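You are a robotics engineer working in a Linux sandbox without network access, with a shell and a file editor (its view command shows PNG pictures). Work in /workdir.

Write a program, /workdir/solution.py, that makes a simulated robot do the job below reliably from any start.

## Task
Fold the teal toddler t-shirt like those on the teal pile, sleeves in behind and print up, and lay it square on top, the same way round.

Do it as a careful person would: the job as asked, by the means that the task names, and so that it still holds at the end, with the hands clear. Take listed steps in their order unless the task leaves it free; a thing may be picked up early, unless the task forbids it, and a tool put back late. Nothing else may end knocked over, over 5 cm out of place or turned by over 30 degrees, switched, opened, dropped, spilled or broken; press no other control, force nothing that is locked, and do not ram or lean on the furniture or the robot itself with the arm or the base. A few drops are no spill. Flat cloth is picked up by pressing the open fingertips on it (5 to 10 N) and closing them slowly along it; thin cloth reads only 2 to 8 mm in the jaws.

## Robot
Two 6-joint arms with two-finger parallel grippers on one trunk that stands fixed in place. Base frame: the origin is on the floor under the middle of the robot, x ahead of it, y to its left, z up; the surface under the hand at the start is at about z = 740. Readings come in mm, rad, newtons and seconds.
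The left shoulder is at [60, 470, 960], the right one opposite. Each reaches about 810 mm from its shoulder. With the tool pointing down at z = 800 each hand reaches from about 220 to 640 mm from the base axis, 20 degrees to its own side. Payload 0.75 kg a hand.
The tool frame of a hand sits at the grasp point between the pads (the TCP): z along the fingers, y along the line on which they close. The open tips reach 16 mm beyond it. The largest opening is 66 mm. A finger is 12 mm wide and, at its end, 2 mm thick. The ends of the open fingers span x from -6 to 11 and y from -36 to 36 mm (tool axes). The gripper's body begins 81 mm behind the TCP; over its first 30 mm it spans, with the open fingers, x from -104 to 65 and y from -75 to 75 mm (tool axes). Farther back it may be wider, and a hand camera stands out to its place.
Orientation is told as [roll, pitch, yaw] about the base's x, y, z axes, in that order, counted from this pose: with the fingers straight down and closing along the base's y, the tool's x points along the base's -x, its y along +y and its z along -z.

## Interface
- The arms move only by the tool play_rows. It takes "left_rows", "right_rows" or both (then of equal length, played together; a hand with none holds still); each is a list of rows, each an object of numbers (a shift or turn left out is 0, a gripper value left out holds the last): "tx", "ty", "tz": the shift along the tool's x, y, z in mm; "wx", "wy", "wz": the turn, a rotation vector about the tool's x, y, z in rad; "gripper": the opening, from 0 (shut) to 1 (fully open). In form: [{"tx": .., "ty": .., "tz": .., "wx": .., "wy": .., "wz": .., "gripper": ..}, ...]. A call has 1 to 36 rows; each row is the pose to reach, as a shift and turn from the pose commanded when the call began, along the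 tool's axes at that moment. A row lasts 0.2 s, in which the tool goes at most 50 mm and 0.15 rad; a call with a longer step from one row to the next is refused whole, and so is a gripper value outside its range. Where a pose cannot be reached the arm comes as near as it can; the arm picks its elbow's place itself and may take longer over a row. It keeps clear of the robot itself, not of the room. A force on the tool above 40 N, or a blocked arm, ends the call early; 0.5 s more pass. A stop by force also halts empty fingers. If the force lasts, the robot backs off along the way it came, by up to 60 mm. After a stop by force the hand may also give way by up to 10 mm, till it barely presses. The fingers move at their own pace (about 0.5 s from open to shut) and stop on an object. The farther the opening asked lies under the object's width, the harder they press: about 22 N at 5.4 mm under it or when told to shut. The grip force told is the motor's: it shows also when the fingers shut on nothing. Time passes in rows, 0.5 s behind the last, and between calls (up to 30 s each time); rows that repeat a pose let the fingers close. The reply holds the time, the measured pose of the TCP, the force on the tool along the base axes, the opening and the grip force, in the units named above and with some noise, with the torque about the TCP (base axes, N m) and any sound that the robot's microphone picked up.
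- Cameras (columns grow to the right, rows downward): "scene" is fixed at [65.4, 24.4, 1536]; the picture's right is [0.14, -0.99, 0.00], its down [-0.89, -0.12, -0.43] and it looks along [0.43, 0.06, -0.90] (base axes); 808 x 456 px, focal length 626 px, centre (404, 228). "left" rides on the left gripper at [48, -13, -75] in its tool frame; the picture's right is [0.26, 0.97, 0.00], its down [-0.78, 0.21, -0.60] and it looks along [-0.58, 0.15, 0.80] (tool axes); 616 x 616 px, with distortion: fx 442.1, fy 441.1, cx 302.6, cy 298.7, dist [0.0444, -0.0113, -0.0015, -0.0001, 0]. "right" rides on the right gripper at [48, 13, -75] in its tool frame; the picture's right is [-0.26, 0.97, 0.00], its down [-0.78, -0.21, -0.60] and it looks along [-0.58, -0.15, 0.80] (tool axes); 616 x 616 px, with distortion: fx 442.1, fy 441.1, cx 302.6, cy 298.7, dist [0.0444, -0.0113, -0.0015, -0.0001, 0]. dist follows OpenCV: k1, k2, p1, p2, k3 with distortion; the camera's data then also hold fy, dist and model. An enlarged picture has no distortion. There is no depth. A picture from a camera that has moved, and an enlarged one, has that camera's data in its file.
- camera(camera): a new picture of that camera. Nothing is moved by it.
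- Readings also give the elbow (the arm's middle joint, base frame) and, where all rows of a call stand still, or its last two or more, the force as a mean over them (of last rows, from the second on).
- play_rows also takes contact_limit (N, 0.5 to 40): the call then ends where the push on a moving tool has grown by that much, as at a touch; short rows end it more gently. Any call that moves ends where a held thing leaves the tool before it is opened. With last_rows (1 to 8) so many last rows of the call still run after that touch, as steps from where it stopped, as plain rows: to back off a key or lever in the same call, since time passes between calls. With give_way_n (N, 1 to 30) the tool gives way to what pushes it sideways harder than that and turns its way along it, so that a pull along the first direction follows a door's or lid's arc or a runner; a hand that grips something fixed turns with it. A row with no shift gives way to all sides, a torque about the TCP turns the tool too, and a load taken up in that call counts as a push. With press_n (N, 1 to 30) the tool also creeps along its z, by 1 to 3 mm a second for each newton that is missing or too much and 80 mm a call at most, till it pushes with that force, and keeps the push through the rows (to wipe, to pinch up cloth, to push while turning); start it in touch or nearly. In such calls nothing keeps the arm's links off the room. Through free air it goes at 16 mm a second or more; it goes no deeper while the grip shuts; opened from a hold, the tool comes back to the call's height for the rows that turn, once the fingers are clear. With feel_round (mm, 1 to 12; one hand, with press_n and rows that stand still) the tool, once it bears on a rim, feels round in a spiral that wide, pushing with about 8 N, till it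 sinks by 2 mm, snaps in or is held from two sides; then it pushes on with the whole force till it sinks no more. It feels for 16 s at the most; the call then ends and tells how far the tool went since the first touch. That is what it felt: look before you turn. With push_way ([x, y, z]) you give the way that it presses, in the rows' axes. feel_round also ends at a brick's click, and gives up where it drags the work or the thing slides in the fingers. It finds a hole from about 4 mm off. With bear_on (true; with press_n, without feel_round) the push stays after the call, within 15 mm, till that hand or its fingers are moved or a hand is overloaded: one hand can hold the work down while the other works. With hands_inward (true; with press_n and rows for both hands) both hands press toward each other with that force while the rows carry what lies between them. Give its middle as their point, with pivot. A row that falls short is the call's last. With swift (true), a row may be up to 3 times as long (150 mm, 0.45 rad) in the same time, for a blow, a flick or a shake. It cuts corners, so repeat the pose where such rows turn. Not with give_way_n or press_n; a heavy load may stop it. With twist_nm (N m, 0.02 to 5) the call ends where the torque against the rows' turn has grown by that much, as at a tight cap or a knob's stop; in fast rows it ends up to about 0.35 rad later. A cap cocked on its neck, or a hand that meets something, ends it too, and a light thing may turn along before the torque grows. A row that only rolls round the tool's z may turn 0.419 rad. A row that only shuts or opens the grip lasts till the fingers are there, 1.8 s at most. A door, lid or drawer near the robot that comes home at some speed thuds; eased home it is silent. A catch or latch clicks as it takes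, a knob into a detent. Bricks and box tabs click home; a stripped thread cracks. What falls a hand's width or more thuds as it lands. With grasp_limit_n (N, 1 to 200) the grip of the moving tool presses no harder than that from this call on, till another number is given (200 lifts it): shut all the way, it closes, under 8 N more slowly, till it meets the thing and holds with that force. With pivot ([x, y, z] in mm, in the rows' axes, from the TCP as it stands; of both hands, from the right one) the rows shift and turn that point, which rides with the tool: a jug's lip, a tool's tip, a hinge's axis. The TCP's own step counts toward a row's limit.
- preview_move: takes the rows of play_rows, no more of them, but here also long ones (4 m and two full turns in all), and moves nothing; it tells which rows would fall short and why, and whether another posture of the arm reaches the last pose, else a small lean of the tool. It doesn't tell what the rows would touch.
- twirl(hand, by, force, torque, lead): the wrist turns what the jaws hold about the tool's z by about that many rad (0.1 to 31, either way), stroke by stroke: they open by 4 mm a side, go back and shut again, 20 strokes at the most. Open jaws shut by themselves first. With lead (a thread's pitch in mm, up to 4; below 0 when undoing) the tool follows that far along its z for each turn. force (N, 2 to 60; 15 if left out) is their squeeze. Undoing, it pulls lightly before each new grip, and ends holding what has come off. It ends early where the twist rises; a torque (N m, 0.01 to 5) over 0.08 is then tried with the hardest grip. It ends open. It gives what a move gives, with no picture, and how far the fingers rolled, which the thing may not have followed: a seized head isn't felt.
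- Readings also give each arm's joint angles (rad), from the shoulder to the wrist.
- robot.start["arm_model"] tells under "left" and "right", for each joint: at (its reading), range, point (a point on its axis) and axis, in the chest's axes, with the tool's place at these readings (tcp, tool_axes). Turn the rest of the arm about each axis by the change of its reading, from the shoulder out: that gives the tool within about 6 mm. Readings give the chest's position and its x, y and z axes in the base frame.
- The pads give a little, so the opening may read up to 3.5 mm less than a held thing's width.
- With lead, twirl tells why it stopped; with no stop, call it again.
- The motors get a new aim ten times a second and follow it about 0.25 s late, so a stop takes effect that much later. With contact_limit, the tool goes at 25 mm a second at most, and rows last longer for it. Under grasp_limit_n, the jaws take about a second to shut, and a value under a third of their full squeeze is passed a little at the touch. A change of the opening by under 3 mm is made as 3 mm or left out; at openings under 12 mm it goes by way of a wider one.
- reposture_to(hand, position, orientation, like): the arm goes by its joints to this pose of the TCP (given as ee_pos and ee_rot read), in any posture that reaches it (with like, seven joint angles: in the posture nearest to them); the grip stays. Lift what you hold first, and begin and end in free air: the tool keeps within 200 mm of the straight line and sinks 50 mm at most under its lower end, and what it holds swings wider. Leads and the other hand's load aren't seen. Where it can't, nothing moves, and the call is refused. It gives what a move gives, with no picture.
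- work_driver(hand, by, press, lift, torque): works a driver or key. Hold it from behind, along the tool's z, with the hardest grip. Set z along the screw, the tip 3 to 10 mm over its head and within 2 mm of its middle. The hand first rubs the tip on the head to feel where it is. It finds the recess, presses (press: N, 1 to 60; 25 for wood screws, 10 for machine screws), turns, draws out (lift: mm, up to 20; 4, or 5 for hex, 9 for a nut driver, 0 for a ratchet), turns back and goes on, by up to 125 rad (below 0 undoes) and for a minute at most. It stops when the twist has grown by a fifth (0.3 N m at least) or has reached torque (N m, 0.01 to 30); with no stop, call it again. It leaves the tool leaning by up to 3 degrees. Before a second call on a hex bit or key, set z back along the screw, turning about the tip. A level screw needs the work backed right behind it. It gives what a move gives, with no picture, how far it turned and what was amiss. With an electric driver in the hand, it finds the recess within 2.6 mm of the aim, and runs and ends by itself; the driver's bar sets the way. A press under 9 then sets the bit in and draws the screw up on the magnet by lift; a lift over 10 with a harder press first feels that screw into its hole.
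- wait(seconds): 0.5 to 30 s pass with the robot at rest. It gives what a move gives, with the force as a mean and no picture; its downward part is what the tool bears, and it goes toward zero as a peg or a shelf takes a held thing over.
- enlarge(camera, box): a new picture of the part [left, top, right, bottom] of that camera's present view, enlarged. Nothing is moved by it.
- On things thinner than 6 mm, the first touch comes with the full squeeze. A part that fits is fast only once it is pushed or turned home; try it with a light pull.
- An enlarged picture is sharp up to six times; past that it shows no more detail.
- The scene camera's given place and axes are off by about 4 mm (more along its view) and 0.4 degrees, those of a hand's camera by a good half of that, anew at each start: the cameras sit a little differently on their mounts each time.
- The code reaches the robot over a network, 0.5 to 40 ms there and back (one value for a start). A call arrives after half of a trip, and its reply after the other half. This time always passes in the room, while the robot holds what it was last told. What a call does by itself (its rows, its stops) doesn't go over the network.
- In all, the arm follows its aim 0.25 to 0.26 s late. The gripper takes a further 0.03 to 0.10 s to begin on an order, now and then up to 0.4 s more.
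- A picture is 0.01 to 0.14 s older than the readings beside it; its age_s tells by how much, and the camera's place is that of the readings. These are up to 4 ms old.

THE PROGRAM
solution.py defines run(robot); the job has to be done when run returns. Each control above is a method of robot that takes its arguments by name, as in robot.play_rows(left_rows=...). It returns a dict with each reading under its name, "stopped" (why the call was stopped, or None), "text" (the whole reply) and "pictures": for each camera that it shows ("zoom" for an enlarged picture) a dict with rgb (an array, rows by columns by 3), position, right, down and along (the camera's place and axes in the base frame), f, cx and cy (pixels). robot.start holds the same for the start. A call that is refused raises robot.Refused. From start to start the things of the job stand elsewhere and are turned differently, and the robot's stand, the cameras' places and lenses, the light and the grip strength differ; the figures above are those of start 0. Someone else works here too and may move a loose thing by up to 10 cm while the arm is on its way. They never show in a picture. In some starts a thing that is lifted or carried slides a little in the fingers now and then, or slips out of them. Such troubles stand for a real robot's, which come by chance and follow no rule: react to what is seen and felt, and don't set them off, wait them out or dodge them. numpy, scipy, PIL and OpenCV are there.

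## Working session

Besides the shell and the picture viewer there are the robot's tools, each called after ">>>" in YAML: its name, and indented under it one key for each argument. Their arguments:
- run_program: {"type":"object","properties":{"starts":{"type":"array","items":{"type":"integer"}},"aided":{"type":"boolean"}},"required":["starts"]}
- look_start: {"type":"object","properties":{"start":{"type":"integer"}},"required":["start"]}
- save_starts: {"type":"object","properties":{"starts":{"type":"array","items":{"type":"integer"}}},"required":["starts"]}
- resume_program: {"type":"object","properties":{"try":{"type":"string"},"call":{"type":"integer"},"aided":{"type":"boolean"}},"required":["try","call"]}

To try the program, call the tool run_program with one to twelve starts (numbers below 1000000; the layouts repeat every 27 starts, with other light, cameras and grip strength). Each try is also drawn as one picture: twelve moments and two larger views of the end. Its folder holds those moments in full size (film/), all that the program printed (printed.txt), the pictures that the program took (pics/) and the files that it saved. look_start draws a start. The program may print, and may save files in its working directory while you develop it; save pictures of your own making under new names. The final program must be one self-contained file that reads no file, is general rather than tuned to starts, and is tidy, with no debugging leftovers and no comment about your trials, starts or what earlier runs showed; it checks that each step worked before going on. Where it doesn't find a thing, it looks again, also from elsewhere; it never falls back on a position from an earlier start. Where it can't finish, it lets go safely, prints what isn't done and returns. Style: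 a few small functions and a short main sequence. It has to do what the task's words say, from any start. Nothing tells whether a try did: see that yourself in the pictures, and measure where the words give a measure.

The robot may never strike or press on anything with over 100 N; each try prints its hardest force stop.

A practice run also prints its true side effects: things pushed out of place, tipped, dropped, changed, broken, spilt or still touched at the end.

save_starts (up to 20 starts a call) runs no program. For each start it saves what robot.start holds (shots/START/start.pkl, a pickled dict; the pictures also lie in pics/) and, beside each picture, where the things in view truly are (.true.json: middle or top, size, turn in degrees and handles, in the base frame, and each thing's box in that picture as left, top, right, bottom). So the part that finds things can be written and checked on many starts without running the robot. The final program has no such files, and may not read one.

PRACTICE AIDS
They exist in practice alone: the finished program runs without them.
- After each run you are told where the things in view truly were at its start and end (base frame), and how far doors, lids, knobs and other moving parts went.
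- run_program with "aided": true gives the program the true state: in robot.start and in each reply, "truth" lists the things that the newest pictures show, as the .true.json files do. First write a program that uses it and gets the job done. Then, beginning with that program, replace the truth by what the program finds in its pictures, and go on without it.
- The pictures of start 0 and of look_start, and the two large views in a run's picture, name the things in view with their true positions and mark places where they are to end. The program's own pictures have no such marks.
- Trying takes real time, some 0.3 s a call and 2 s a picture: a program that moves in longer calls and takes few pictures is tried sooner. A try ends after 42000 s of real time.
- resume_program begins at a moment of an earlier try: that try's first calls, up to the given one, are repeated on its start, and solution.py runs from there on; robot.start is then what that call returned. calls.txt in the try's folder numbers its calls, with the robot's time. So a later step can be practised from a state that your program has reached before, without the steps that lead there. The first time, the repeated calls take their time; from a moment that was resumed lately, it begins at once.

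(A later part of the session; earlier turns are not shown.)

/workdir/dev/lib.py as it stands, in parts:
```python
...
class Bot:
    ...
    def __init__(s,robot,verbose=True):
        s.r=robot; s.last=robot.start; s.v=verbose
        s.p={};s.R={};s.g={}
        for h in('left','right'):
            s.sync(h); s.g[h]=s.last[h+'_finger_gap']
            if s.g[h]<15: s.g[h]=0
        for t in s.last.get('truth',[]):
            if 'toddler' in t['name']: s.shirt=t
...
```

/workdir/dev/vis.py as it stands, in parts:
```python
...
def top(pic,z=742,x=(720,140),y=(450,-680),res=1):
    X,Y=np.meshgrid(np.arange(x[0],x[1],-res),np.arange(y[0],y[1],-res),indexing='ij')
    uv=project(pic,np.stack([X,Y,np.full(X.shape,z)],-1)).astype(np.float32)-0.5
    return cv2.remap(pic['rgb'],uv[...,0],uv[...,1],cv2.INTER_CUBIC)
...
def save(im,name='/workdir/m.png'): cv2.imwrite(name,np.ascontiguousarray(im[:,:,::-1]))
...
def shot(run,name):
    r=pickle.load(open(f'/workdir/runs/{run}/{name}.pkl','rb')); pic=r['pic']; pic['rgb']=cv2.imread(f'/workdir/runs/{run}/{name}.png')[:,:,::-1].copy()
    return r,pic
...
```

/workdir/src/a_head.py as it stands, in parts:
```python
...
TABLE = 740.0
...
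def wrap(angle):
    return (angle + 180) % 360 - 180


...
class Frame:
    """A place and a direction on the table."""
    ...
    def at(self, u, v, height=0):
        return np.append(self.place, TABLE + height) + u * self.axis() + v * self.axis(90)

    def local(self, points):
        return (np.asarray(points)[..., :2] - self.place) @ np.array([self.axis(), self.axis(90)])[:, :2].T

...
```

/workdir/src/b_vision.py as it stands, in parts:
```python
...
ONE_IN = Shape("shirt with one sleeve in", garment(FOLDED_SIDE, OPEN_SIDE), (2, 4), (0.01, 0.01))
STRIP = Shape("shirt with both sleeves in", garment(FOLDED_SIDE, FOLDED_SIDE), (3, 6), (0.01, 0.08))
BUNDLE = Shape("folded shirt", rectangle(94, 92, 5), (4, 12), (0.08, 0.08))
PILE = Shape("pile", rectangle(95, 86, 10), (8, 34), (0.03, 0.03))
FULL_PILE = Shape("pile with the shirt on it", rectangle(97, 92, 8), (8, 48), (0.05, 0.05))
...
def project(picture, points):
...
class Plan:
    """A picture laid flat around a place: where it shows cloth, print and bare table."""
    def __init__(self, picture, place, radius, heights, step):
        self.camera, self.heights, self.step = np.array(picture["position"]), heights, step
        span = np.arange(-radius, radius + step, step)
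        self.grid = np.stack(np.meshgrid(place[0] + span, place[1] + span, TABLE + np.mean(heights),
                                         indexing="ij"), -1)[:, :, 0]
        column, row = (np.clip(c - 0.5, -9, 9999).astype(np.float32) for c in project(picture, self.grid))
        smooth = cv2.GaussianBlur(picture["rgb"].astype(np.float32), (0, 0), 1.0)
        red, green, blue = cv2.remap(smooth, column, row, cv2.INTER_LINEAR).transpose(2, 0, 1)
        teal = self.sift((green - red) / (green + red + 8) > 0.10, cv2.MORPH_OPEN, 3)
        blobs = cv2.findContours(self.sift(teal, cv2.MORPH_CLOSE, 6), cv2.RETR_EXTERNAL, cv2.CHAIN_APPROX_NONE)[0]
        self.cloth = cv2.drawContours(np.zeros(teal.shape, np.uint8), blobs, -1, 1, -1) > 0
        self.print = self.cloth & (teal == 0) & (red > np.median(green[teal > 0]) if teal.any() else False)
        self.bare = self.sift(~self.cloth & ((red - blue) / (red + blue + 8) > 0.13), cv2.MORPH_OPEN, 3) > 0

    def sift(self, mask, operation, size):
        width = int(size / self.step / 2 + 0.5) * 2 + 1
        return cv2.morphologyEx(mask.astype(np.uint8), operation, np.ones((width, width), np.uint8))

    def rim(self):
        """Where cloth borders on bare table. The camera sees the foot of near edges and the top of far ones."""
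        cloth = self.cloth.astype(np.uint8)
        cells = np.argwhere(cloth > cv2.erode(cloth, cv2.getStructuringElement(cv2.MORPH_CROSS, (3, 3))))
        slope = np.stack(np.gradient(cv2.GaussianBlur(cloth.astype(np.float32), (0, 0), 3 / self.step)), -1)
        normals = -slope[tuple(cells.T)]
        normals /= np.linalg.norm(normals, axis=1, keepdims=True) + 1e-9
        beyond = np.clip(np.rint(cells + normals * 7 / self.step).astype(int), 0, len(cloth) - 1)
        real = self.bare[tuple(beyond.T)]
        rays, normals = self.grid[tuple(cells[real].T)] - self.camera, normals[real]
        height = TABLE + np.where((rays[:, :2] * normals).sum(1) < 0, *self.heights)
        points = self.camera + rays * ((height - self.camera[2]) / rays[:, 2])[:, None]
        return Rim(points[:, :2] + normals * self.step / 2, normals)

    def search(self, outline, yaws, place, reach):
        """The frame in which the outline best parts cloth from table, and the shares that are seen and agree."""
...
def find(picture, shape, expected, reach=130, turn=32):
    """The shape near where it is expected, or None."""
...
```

```bash
cd /workdir; sed -i 's/PILE = Shape("pile", rectangle(95, 86, 10)/PILE = Shape("pile", rectangle(93, 86, 10)/' src/b_vision.py; cat > dev/t2.py <<'E'
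import sys,glob,json,pickle,time,os; sys.path.insert(0,'/workdir/dev')
import vis
exec(open('/workdir/src/a_head.py').read()+open('/workdir/src/b_vision.py').read())
np.set_printoptions(precision=2,suppress=True,linewidth=150)
def arr(p): return {**p,**{k:np.array(p[k],float) for k in('position','right','down','along')}}
def draw(pic,f,shape,size=300):
    im=pic['rgb'].copy()
    if f is not None:
        P=np.array([f.frame.at(u,v,np.mean(shape.heights)) for u,v in shape.outline*f.scale]); cv2.polylines(im,[np.int32(np.stack(project(pic,P),-1))],True,(255,0,0),2)
        for x,y in np.stack(project(pic,np.c_[f.rim.points,np.full(len(f.rim.points),TABLE+np.mean(shape.heights))]),-1)[::2]: cv2.circle(im,(int(x),int(y)),1,(255,255,0))
    return cv2.resize(im,(size,size*im.shape[0]//im.shape[1]),interpolation=cv2.INTER_AREA)
if __name__=='__main__':
  ims=[]
  for run in sorted(glob.glob('runs/018*')+glob.glob('runs/024*')):
    run=os.path.basename(run); out=run+' '
    if not os.path.exists(f'runs/{run}/pile.pkl'): continue
    r,p=vis.shot(run,'pile'); p=arr(p); t=max([t for t in r['truth'] if 'folded' in t['name']],key=lambda t:t['centre'][2]); T=Frame(t['centre'],t['yaw']+90)
    f=find(p,PILE,Frame((400,-400),0),220,44); ims.append(draw(p,f,PILE,250))
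    if f is None: out+='pile none'
    else:
        pl=Plan(p,f.frame.place,110,PILE.heights,2); c=f.frame.local(pl.grid[pl.print])
        out+=f'pile {T.local(f.frame.place).round()} {wrap(f.frame.yaw-T.yaw):.1f} {f.scale} {f.match:.2f} print {len(c)*4} {c.mean(0).round()}'
    if run.startswith('024'):
        r,p=vis.shot(run,'leftend'); f=find(arr(p),ONE_IN,Frame((255,14),0),60,12); out+=' | one '+('none' if f is None else f'{f.frame.place.round()} {f.match:.2f}')
        r,p=vis.shot(run,'rightend'); f=find(arr(p),STRIP,Frame((255,14),0),60,12); out+=' | strip '+('none' if f is None else f'{f.frame.place.round()} {f.frame.yaw:.1f} {f.scale[1]:.2f} {f.match:.2f}')
    print(out)
  while len(ims)%6: ims.append(ims[0]*0)
  vis.save(np.vstack([np.hstack(ims[i:i+6]) for i in range(0,len(ims),6)]))
E
python3 dev/t2.py
```

```text
018_start13 pile [-5. -1.] 2.2 [0.98 0.99] 0.98 print 5844 [-38.  -4.]
018_start27 pile none
018_start28 pile [2. 3.] -2.0 [0.96 0.97] 0.98 print 5452 [-36.  -4.]
018_start31 pile [ 2. 11.] -3.6 [0.96 0.98] 0.97 print 5488 [-34.  -6.]
018_start34 pile [-5. -5.] -3.6 [0.97 0.95] 0.97 print 196 [-33. -21.]
018_start36 pile [ -4. -12.] 3.4 [0.96 0.99] 0.95 print 5936 [-28.  -6.]
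018_start37 pile [-12.  28.] -0.9 [0.98 0.98] 0.93 print 5928 [-28.  -3.]
018_start38 pile [-9. -9.] -4.5 [0.96 0.97] 0.96 print 5592 [-27.  -2.]
018_start39 pile [-14.   8.] 0.4 [0.97 1.01] 0.96 print 5808 [-31. -10.]
018_start40 pile [-5. -6.] 2.4 [0.97 0.99] 0.97 print 5672 [-36.  -5.]
018_start67 pile [-7. -9.] 2.3 [0.97 0.99] 0.97 print 5504 [-37.  -5.]
018_start94 pile [-2. -2.] 2.3 [0.97 0.99] 0.97 print 5868 [-37.  -5.]
024_start121 pile [-5. -6.] 2.5 [0.97 0.98] 0.97 print 5976 [-37.  -5.] | one [259.  17.] 1.00 | strip [259.  15.] -0.4 1.02 1.00
024_start13 pile [-5. -1.] 2.2 [0.98 0.99] 0.98 print 5844 [-38.  -4.] | one [253.  16.] 1.00 | strip [254.  14.] 0.1 0.99 1.00
024_start148 pile [-7. -8.] 2.4 [0.98 1.  ] 0.98 print 5900 [-38.  -5.] | one [258.  24.] 1.00 | strip [258.  23.] -0.8 1.00 1.00
024_start175 pile [-4. -8.] 2.1 [0.97 0.98] 0.98 print 5824 [-37.  -5.] | one [256.  22.] 1.00 | strip [258.  19.] 0.7 1.03 1.00
024_start202 pile [-5. -4.] 2.3 [0.97 0.99] 0.97 print 5908 [-37.  -5.] | one [254.  10.] 1.00 | strip [254.   9.] -0.4 1.01 0.99
024_start229 pile [-2. -7.] 2.5 [0.97 0.98] 0.96 print 5792 [-37.  -5.] | one [258.  23.] 1.00 | strip [259.  22.] -0.5 1.02 1.00
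024_start256 pile [-2. -8.] 2.4 [0.97 0.98] 0.98 print 5856 [-37.  -5.] | one [256.  26.] 1.00 | strip [257.  24.] -0.8 1.02 1.00
024_start283 pile [ -9. -11.] 2.5 [0.97 0.99] 0.98 print 5804 [-37.  -5.] | one [254.  21.] 1.00 | strip [254.  23.] -0.1 1.00 1.00
024_start310 pile [-5. -5.] 2.1 [0.98 1.  ] 0.97 print 6248 [-38.  -6.] | one [262.   8.] 1.00 | strip [262.   5.] 0.8 1.01 1.00
024_start40 pile [-5. -6.] 2.4 [0.97 0.99] 0.97 print 5672 [-36.  -5.] | one [260.  19.] 1.00 | strip [260.  17.] 0.3 1.01 1.00
024_start67 pile [ -7. -10.] 2.6 [0.97 0.99] 0.97 print 5484 [-37.  -5.] | one [254.  21.] 1.00 | strip [254.  19.] 0.0 1.01 1.00
024_start94 pile [-2. -2.] 2.4 [0.97 0.98] 0.98 print 5892 [-37.  -5.] | one [264.  20.] 1.00 | strip [264.  18.] -0.5 1.02 1.00
```

View /workdir/m.png

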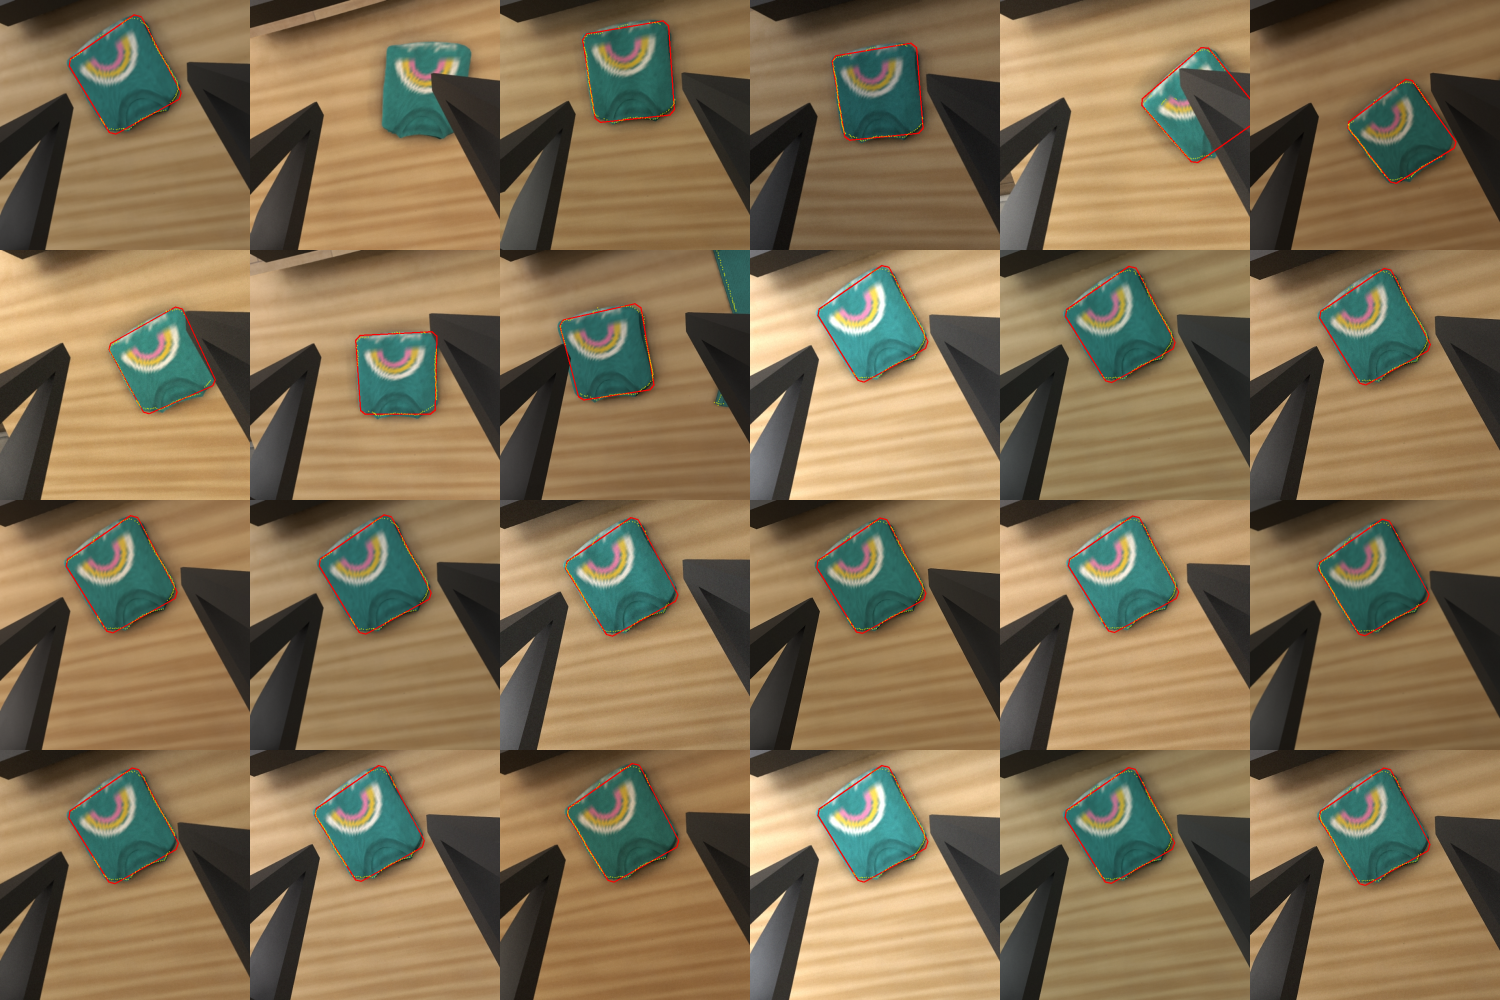

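```bash
cd /workdir; python3 - <<'E'
s=open('src/b_vision.py').read()
s=s.replace("""        self.bare = self.sift(~self.cloth & ((red - blue) / (red + blue + 8) > 0.13), cv2.MORPH_OPEN, 3) > 0
""","""        warm = self.sift((red - blue) / (red + blue + 8) > 0.13, cv2.MORPH_OPEN, 3)
        self.bare = warm > self.sift(self.cloth, cv2.MORPH_CLOSE, 36)
""")
s=s.replace("""        beyond = np.clip(np.rint(cells + normals * 7 / self.step).astype(int), 0, len(cloth) - 1)
        real = self.bare[tuple(beyond.T)]
""","""        beyond = np.rint(cells + normals * np.array([5, 10])[:, None, None] / self.step).astype(int)
        real = self.bare[tuple(np.clip(beyond, 0, len(cloth) - 1).T)].any(1)
""")
open('src/b_vision.py','w').write(s)
E
python3 dev/t1.py | head -12; python3 dev/t2.py | head -6; cat > dev/t3.py <<'E'
exec(open('/workdir/dev/t2.py').read().split("if __name__")[0])
ims=[]
for run,n in [(f'024_start{s}',n) for s,ns in((202,'shl0 shr0 sl0 sr0'),(256,'shl0 shr0'),(283,'shl0 shr0 sl0 sr0'),(310,'sl0 sr0')) for n in ns.split()]:
    r,p=vis.shot(run,n); p=arr(p); h=r['cam']
    R=Rotation.from_euler('xyz',r[h+'_ee_rot']).as_matrix()@np.diag([-1,1,-1]); tip=np.array(r[h+'_ee_pos'])+16*R[:,2]
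    pl=Plan(p,tip,60,(3,6),1); rim=pl.rim()
    im=vis.top(p,744.5,(tip[0]+60,tip[0]-60),(tip[1]+60,tip[1]-60),1/3).copy()
    px=lambda P:(int((tip[1]+60-P[1])*3),int((tip[0]+60-P[0])*3))
    for P,N in zip(rim.points[::3],rim.normals[::3]): cv2.line(im,px(P),px(P+3*N),(255,255,0))
    for s in(1,-1): cv2.circle(im,px(tip+s*R[:,1]*r[h+'_finger_gap']/2),3,(255,0,0),-1)
    cv2.putText(im,run[9:]+' '+n,(4,14),0,.5,(255,255,0)); ims.append(cv2.resize(im,(360,360)))
vis.save(np.vstack([np.hstack(ims[i:i+4]) for i in range(0,len(ims),4)]))
E
python3 dev/t3.py
```

```text
shots/9 false pile [ 467.35632763 -372.53558019] 0.9658703071672355
shots/32 false pile [ 451.24939073 -436.6976843 ] 0.9573770491803278
shots/38 false pile [ 438.85750321 -392.48114397] 0.9451612903225807
shots/66 false pile [ 398.00442318 -470.04622253] 0.966183574879227
54
[-0.42 -0.46 -0.01  1.    1.    1.    0.22]
[4.67 4.44 0.28 0.01 0.01 0.02 0.04]
[-10.47 -10.51  -0.69   0.98   0.98   0.88   0.18]
[9.9  9.98 0.42 1.01 1.01 1.   0.37]
28
[-0.78  3.22 -0.19  0.98  1.    0.95 53.75]
[ 5.82  4.8   0.96  0.02  0.01  0.02 33.71]
018_start13 pile [-4. -1.] 2.2 [0.97 0.99] 0.98 print 5828 [-38.  -5.]
018_start27 pile none
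018_start28 pile [3. 3.] -2.1 [0.95 0.97] 0.98 print 5444 [-36.  -4.]
018_start31 pile [ 2. 11.] -3.6 [0.96 0.98] 0.97 print 5472 [-34.  -6.]
018_start34 pile [-2. -5.] -2.5 [0.97 0.95] 0.94 print 196 [-25. -28.]
018_start36 pile [ -3. -12.] 3.7 [0.95 0.99] 0.95 print 5996 [-29.  -5.]
```

View /workdir/m.png

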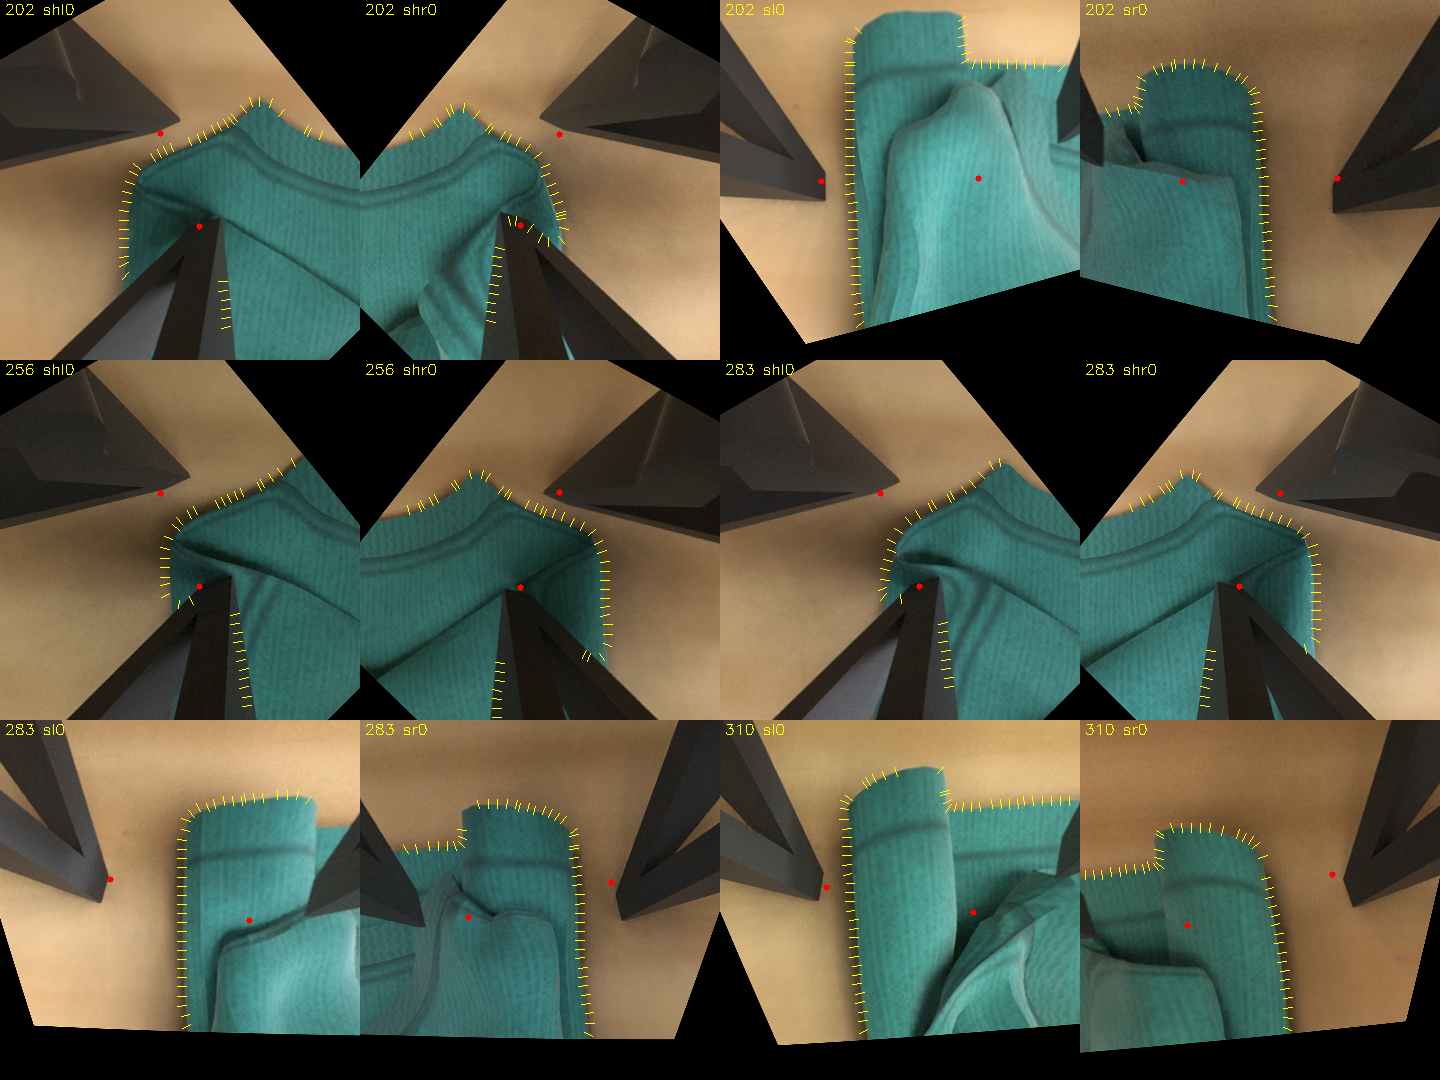

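```bash
cd /workdir; python3 - <<'E'
s=open('src/b_vision.py').read()
s=s.replace("""        warm = self.sift((red - blue) / (red + blue + 8) > 0.13, cv2.MORPH_OPEN, 3)
        self.bare = warm > self.sift(self.cloth, cv2.MORPH_CLOSE, 36)
""","""        wood = ((red - blue) / (red + blue + 8) > 0.13) & (red > 0.4 * np.percentile(smooth[..., 0], 90))
        self.bare = self.sift(wood & ~self.cloth, cv2.MORPH_OPEN, 3) > 0
""")
open('src/b_vision.py','w').write(s)
E
cat > dev/t4.py <<'E'
exec(open('/workdir/dev/t2.py').read().split("if __name__")[0])
ims=[]
for run,n,c,r_,st in [('018_start27','pile',(400,-350),220,1.2),('018_start34','pile',(400,-350),220,1.2),('018_start31','pile',(400,-350),220,1.2),('024_start202','shr0',(580,-70),60,1/3),('024_start256','shl0',(580,70),60,1/3),('024_start13','push-1',(340,-420),180,1),('024_start283','push1',(340,-160),180,1),('024_start283','placed',(340,-160),180,1)]:
    r,p=vis.shot(run,n); p=arr(p); pl=Plan(p,c,r_,PILE.heights if r_>100 else (3,6),2 if r_>100 else 1)
    im=np.zeros(pl.cloth.shape+(3,),np.uint8); im[pl.cloth]=(0,160,160); im[pl.bare]=(150,110,60); im[pl.print]=255
    ims.append(cv2.resize(im[::-1,::-1],(360,360),interpolation=0))
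    if r_>100:
        F,seen,ag=pl.search(PILE.outline,np.arange(-44,45,4),np.array(c),130); print(run,n,F.place,F.yaw,round(seen,2),round(ag,2),len(pl.rim().points))
vis.save(np.vstack([np.hstack(ims[i:i+4]) for i in range(0,len(ims),4)]))
E
python3 dev/t4.py
```

```text
018_start27 pile [ 380. -322.] -16.0 0.74 0.88 293
018_start34 pile [ 420. -278.] 32.0 0.53 0.92 190
018_start31 pile [ 360. -422.] -4.0 0.97 0.97 313
024_start13 push-1 [ 332. -412.] 28.0 0.54 0.89 63
024_start283 push1 [ 336. -156.] 24.0 0.74 0.8 39
024_start283 placed [ 344. -184.] 4.0 0.97 0.89 383
```

View /workdir/m.png

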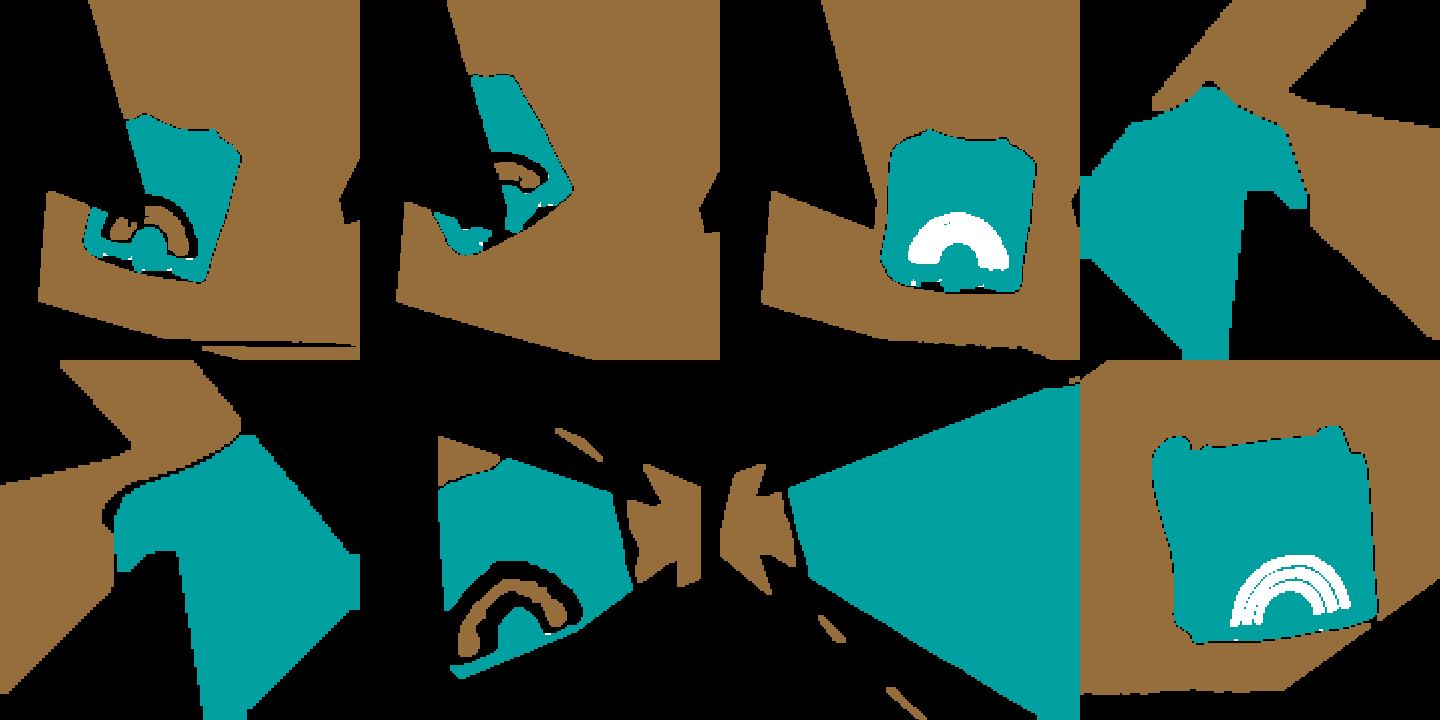

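```bash
cd /workdir; ls; ls src dev; ls runs | tail -20; cat src/a_head.py
```

```text
dev
m.png
pics
runs
shots
solution.py
src
start0
dev:
cal1.pkl
cal1.py
cal2.py
cover.py
dry.py
e1.py
e10.py
e11.py
e12.py
e13.py
e14.py
e2.py
e3.py
e4.py
e5.py
e6.py
e7.py
e8.py
e9.py
grid.py
kin.py
lib.py
lib2.py
mont.py
p1.py
t1.py
t2.py
t3.py
t4.py
tpl.py
vis.py

src:
a_head.py
b_vision.py
018_start40
018_start67
018_start94
019_start40
020_start40
021_start40
022_start40
023_start40
024_start121
024_start13
024_start148
024_start175
024_start202
024_start229
024_start256
024_start283
024_start310
024_start40
024_start67
024_start94
"""Fold the teal t-shirt and lay it square on the teal pile.

The shirt lies on its front. Both sides are folded in by their sleeves, the
collar half is folded over the hem half, and the bundle is turned round on the
table. It takes two hands to carry and only one reaches the pile, so the pile
is slid over, the shirt is laid on it, and the pile is slid back to its place.

Lengths are in mm and angles in degrees. On a garment, u points from the hem to
the collar and v to the left of that.
"""
from collections import namedtuple

import cv2
import numpy as np
from scipy.optimize import least_squares
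from scipy.spatial.transform import Rotation

TABLE = 740.0
UP = np.array([0.0, 0.0, 1.0])
SIDE = {"left": 1, "right": -1}


class Trouble(Exception):
    """A step did not go as it should."""


# ---------------------------------------------------------------- geometry

def heading(yaw):
    return np.array([np.cos(np.radians(yaw)), np.sin(np.radians(yaw)), 0.0])


def wrap(angle):
    return (angle + 180) % 360 - 180


def blend(a, b, share):
    return a + share * (b - a)


class Frame:
    """A place and a direction on the table."""

    def __init__(self, place, yaw):
        self.place, self.yaw = np.array(place[:2], float), float(yaw)

    def axis(self, angle=0):
        return heading(self.yaw + angle)

    def at(self, u, v, height=0):
        return np.append(self.place, TABLE + height) + u * self.axis() + v * self.axis(90)

    def local(self, points):
        return (np.asarray(points)[..., :2] - self.place) @ np.array([self.axis(), self.axis(90)])[:, :2].T

    def toward(self, other, share):
        return Frame(blend(self.place, other.place, share), self.yaw + share * wrap(other.yaw - self.yaw))

    def close_to(self, other, distance, angle):
        return np.linalg.norm(self.place - other.place) < distance and abs(wrap(self.yaw - other.yaw)) < angle
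```

```bash
cd /workdir; cat src/b_vision.py
```

```text
# ---------------------------------------------------------------- shapes

Shape = namedtuple("Shape", "name outline heights stretch")
Found = namedtuple("Found", "frame scale rim match")
Rim = namedtuple("Rim", "points normals")

HALF_WIDTH = 90
SHIRT_LENGTH = 385
PILE_HEIGHT = 41
OPEN_SIDE = [(0, 150), (233, 150), (217, 188), (297, 238), (308, 229), (355, 142)]
FOLDED_SIDE = [(0, HALF_WIDTH), (376, HALF_WIDTH)]
COLLAR = [(388, 62), (399, 50), (389, 32), (385, 12)]


def garment(left, right):
    return np.array(left + COLLAR + [(u, -v) for u, v in reversed(right + COLLAR)], float)


def rectangle(u, v, corner):
    quarter = np.array([(u - corner, v), (u, v - corner)], float)
    return np.vstack([quarter, quarter[::-1] * (1, -1), -quarter, quarter[::-1] * (-1, 1)])


FLAT = Shape("open shirt", garment(OPEN_SIDE, OPEN_SIDE), (2, 3), (0.01, 0.01))
ONE_IN = Shape("shirt with one sleeve in", garment(FOLDED_SIDE, OPEN_SIDE), (2, 4), (0.01, 0.01))
STRIP = Shape("shirt with both sleeves in", garment(FOLDED_SIDE, FOLDED_SIDE), (3, 6), (0.01, 0.08))
BUNDLE = Shape("folded shirt", rectangle(94, 92, 5), (4, 12), (0.08, 0.08))
PILE = Shape("pile", rectangle(93, 86, 10), (8, 34), (0.03, 0.03))
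FULL_PILE = Shape("pile with the shirt on it", rectangle(97, 92, 8), (8, 48), (0.05, 0.05))


# ---------------------------------------------------------------- seeing

def project(picture, points):
    offset = points - picture["position"]
    depth = np.maximum(offset @ picture["along"], 1e-3)
    x, y = offset @ picture["right"] / depth, offset @ picture["down"] / depth
    k1, k2, p1, p2, k3 = picture.get("dist", np.zeros(5))
    r = np.minimum(x * x + y * y, 2.5)
    radial = 1 + k1 * r + k2 * r ** 2 + k3 * r ** 3
    x, y = x * radial + 2 * p1 * x * y + p2 * (r + 2 * x * x), y * radial + p1 * (r + 2 * y * y) + 2 * p2 * x * y
    return picture["cx"] + picture["f"] * x, picture["cy"] + picture.get("fy", picture["f"]) * y


class Plan:
    """A picture laid flat around a place: where it shows cloth, print and bare table."""

    def __init__(self, picture, place, radius, heights, step):
        self.camera, self.heights, self.step = np.array(picture["position"]), heights, step
        span = np.arange(-radius, radius + step, step)
        self.grid = np.stack(np.meshgrid(place[0] + span, place[1] + span, TABLE + np.mean(heights),
                                         indexing="ij"), -1)[:, :, 0]
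        column, row = (np.clip(c - 0.5, -9, 9999).astype(np.float32) for c in project(picture, self.grid))
        smooth = cv2.GaussianBlur(picture["rgb"].astype(np.float32), (0, 0), 1.0)
        red, green, blue = cv2.remap(smooth, column, row, cv2.INTER_LINEAR).transpose(2, 0, 1)
        teal = self.sift((green - red) / (green + red + 8) > 0.10, cv2.MORPH_OPEN, 3)
        blobs = cv2.findContours(self.sift(teal, cv2.MORPH_CLOSE, 6), cv2.RETR_EXTERNAL, cv2.CHAIN_APPROX_NONE)[0]
        self.cloth = cv2.drawContours(np.zeros(teal.shape, np.uint8), blobs, -1, 1, -1) > 0
        self.print = self.cloth & (teal == 0) & (red > np.median(green[teal > 0]) if teal.any() else False)
        wood = ((red - blue) / (red + blue + 8) > 0.13) & (red > 0.4 * np.percentile(smooth[..., 0], 90))
        self.bare = self.sift(wood & ~self.cloth, cv2.MORPH_OPEN, 3) > 0

    def sift(self, mask, operation, size):
        width = int(size / self.step / 2 + 0.5) * 2 + 1
        return cv2.morphologyEx(mask.astype(np.uint8), operation, np.ones((width, width), np.uint8))

    def rim(self):
        """Where cloth borders on bare table. The camera sees the foot of near edges and the top of far ones."""
        cloth = self.cloth.astype(np.uint8)
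        cells = np.argwhere(cloth > cv2.erode(cloth, cv2.getStructuringElement(cv2.MORPH_CROSS, (3, 3))))
        slope = np.stack(np.gradient(cv2.GaussianBlur(cloth.astype(np.float32), (0, 0), 3 / self.step)), -1)
        normals = -slope[tuple(cells.T)]
        normals /= np.linalg.norm(normals, axis=1, keepdims=True) + 1e-9
        beyond = np.rint(cells + normals * np.array([5, 10])[:, None, None] / self.step).astype(int)
        real = self.bare[tuple(np.clip(beyond, 0, len(cloth) - 1).T)].any(1)
        rays, normals = self.grid[tuple(cells[real].T)] - self.camera, normals[real]
        height = TABLE + np.where((rays[:, :2] * normals).sum(1) < 0, *self.heights)
        points = self.camera + rays * ((height - self.camera[2]) / rays[:, 2])[:, None]
        return Rim(points[:, :2] + normals * self.step / 2, normals)

    def search(self, outline, yaws, place, reach):
        """The frame in which the outline best parts cloth from table, and the shares that are seen and agree."""
        votes = (self.cloth.astype(np.float32) - self.bare)[::2, ::2]
        grid, step = self.grid[::2, ::2, :2], 2 * self.step
        allowed = np.linalg.norm(grid - place, axis=-1) < reach
        middle = (outline.max(0) + outline.min(0)) / 2
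        half = int(np.linalg.norm(outline - middle, axis=1).max() / step) + 8
        best = None
        for yaw in yaws:
            corners = Frame((0, 0), -yaw).local(outline - middle)[:, ::-1] / step + half
            inside = cv2.fillPoly(np.zeros((2 * half + 1,) * 2, np.float32), [np.rint(corners).astype(np.int32)], 1)
            stencil = cv2.dilate(inside, np.ones((11, 11))) * -1 + inside * 2
            score = np.where(allowed, cv2.filter2D(votes, -1, stencil, borderType=cv2.BORDER_CONSTANT), -np.inf)
            cell = np.unravel_index(score.argmax(), score.shape)
            if best is None or score[cell] > best[0]:
                best = score[cell], cell, yaw, stencil
        score, cell, yaw, stencil = best
        seen = cv2.filter2D(abs(votes), -1, abs(stencil), borderType=cv2.BORDER_CONSTANT)[cell] + 1
        return Frame(Frame(grid[cell], yaw).at(*-middle), yaw), seen / abs(stencil).sum(), (1 + score / seen) / 2


def off_outline(points, outline):
    """How far each point lies outside the outline."""
    sides = np.roll(outline, -1, 0) - outline
    offsets = points[:, None] - outline
    offsets -= np.clip((offsets * sides).sum(-1) / (sides * sides).sum(-1), 0, 1)[..., None] * sides
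    nearest = np.linalg.norm(offsets, axis=-1).argmin(1)
    offsets, sides = offsets[np.arange(len(points)), nearest], sides[nearest]
    return np.linalg.norm(offsets, axis=1) * np.sign(sides[:, 0] * offsets[:, 1] - sides[:, 1] * offsets[:, 0])


def find(picture, shape, expected, reach=130, turn=32):
    """The shape near where it is expected, or None."""
    middle = expected.at(*(shape.outline.max(0) + shape.outline.min(0)) / 2)[:2]
    plan = Plan(picture, middle, reach + np.ptp(shape.outline, axis=0).max() * 0.75, shape.heights, 2)
    rough, seen, agree = plan.search(shape.outline, expected.yaw + np.arange(-turn, turn + 1, 4), middle, reach)
    rim = plan.rim()
    points = rim.points[abs(off_outline(rough.local(rim.points), shape.outline)) < 25]
    if seen < 0.35 or agree < 0.86 or len(points) < 90:
        return None

    def misfit(guess):
        return off_outline(Frame(guess, guess[2]).local(points), shape.outline * guess[3:])

    def cost(guess):
        softened = np.arcsinh(misfit(guess) / 2)
        return np.r_[softened, 4 * (guess[3:] - 1) / shape.stretch, (guess[:2] - rough.place) / 20]

    best = least_squares(cost, [*rough.place, rough.yaw, 1, 1], x_scale=[1, 1, 0.3, 0.005, 0.005]).x
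    return Found(Frame(best, best[2]), best[3:], rim, np.mean(abs(misfit(best)) < 8))


def edge_offset(rim, point, outward, half_span, most=25):
    """How far beyond the point the cloth's edge with this outward direction runs, or None if it isn't seen."""
    along, across = Frame(point, np.degrees(np.arctan2(outward[1], outward[0]))).local(rim.points).T
    fits = (rim.normals @ outward[:2] > 0.9) & (abs(across) < half_span) & (abs(along) < most)
    return np.median(along[fits]) if fits.sum() >= 6 else None
```

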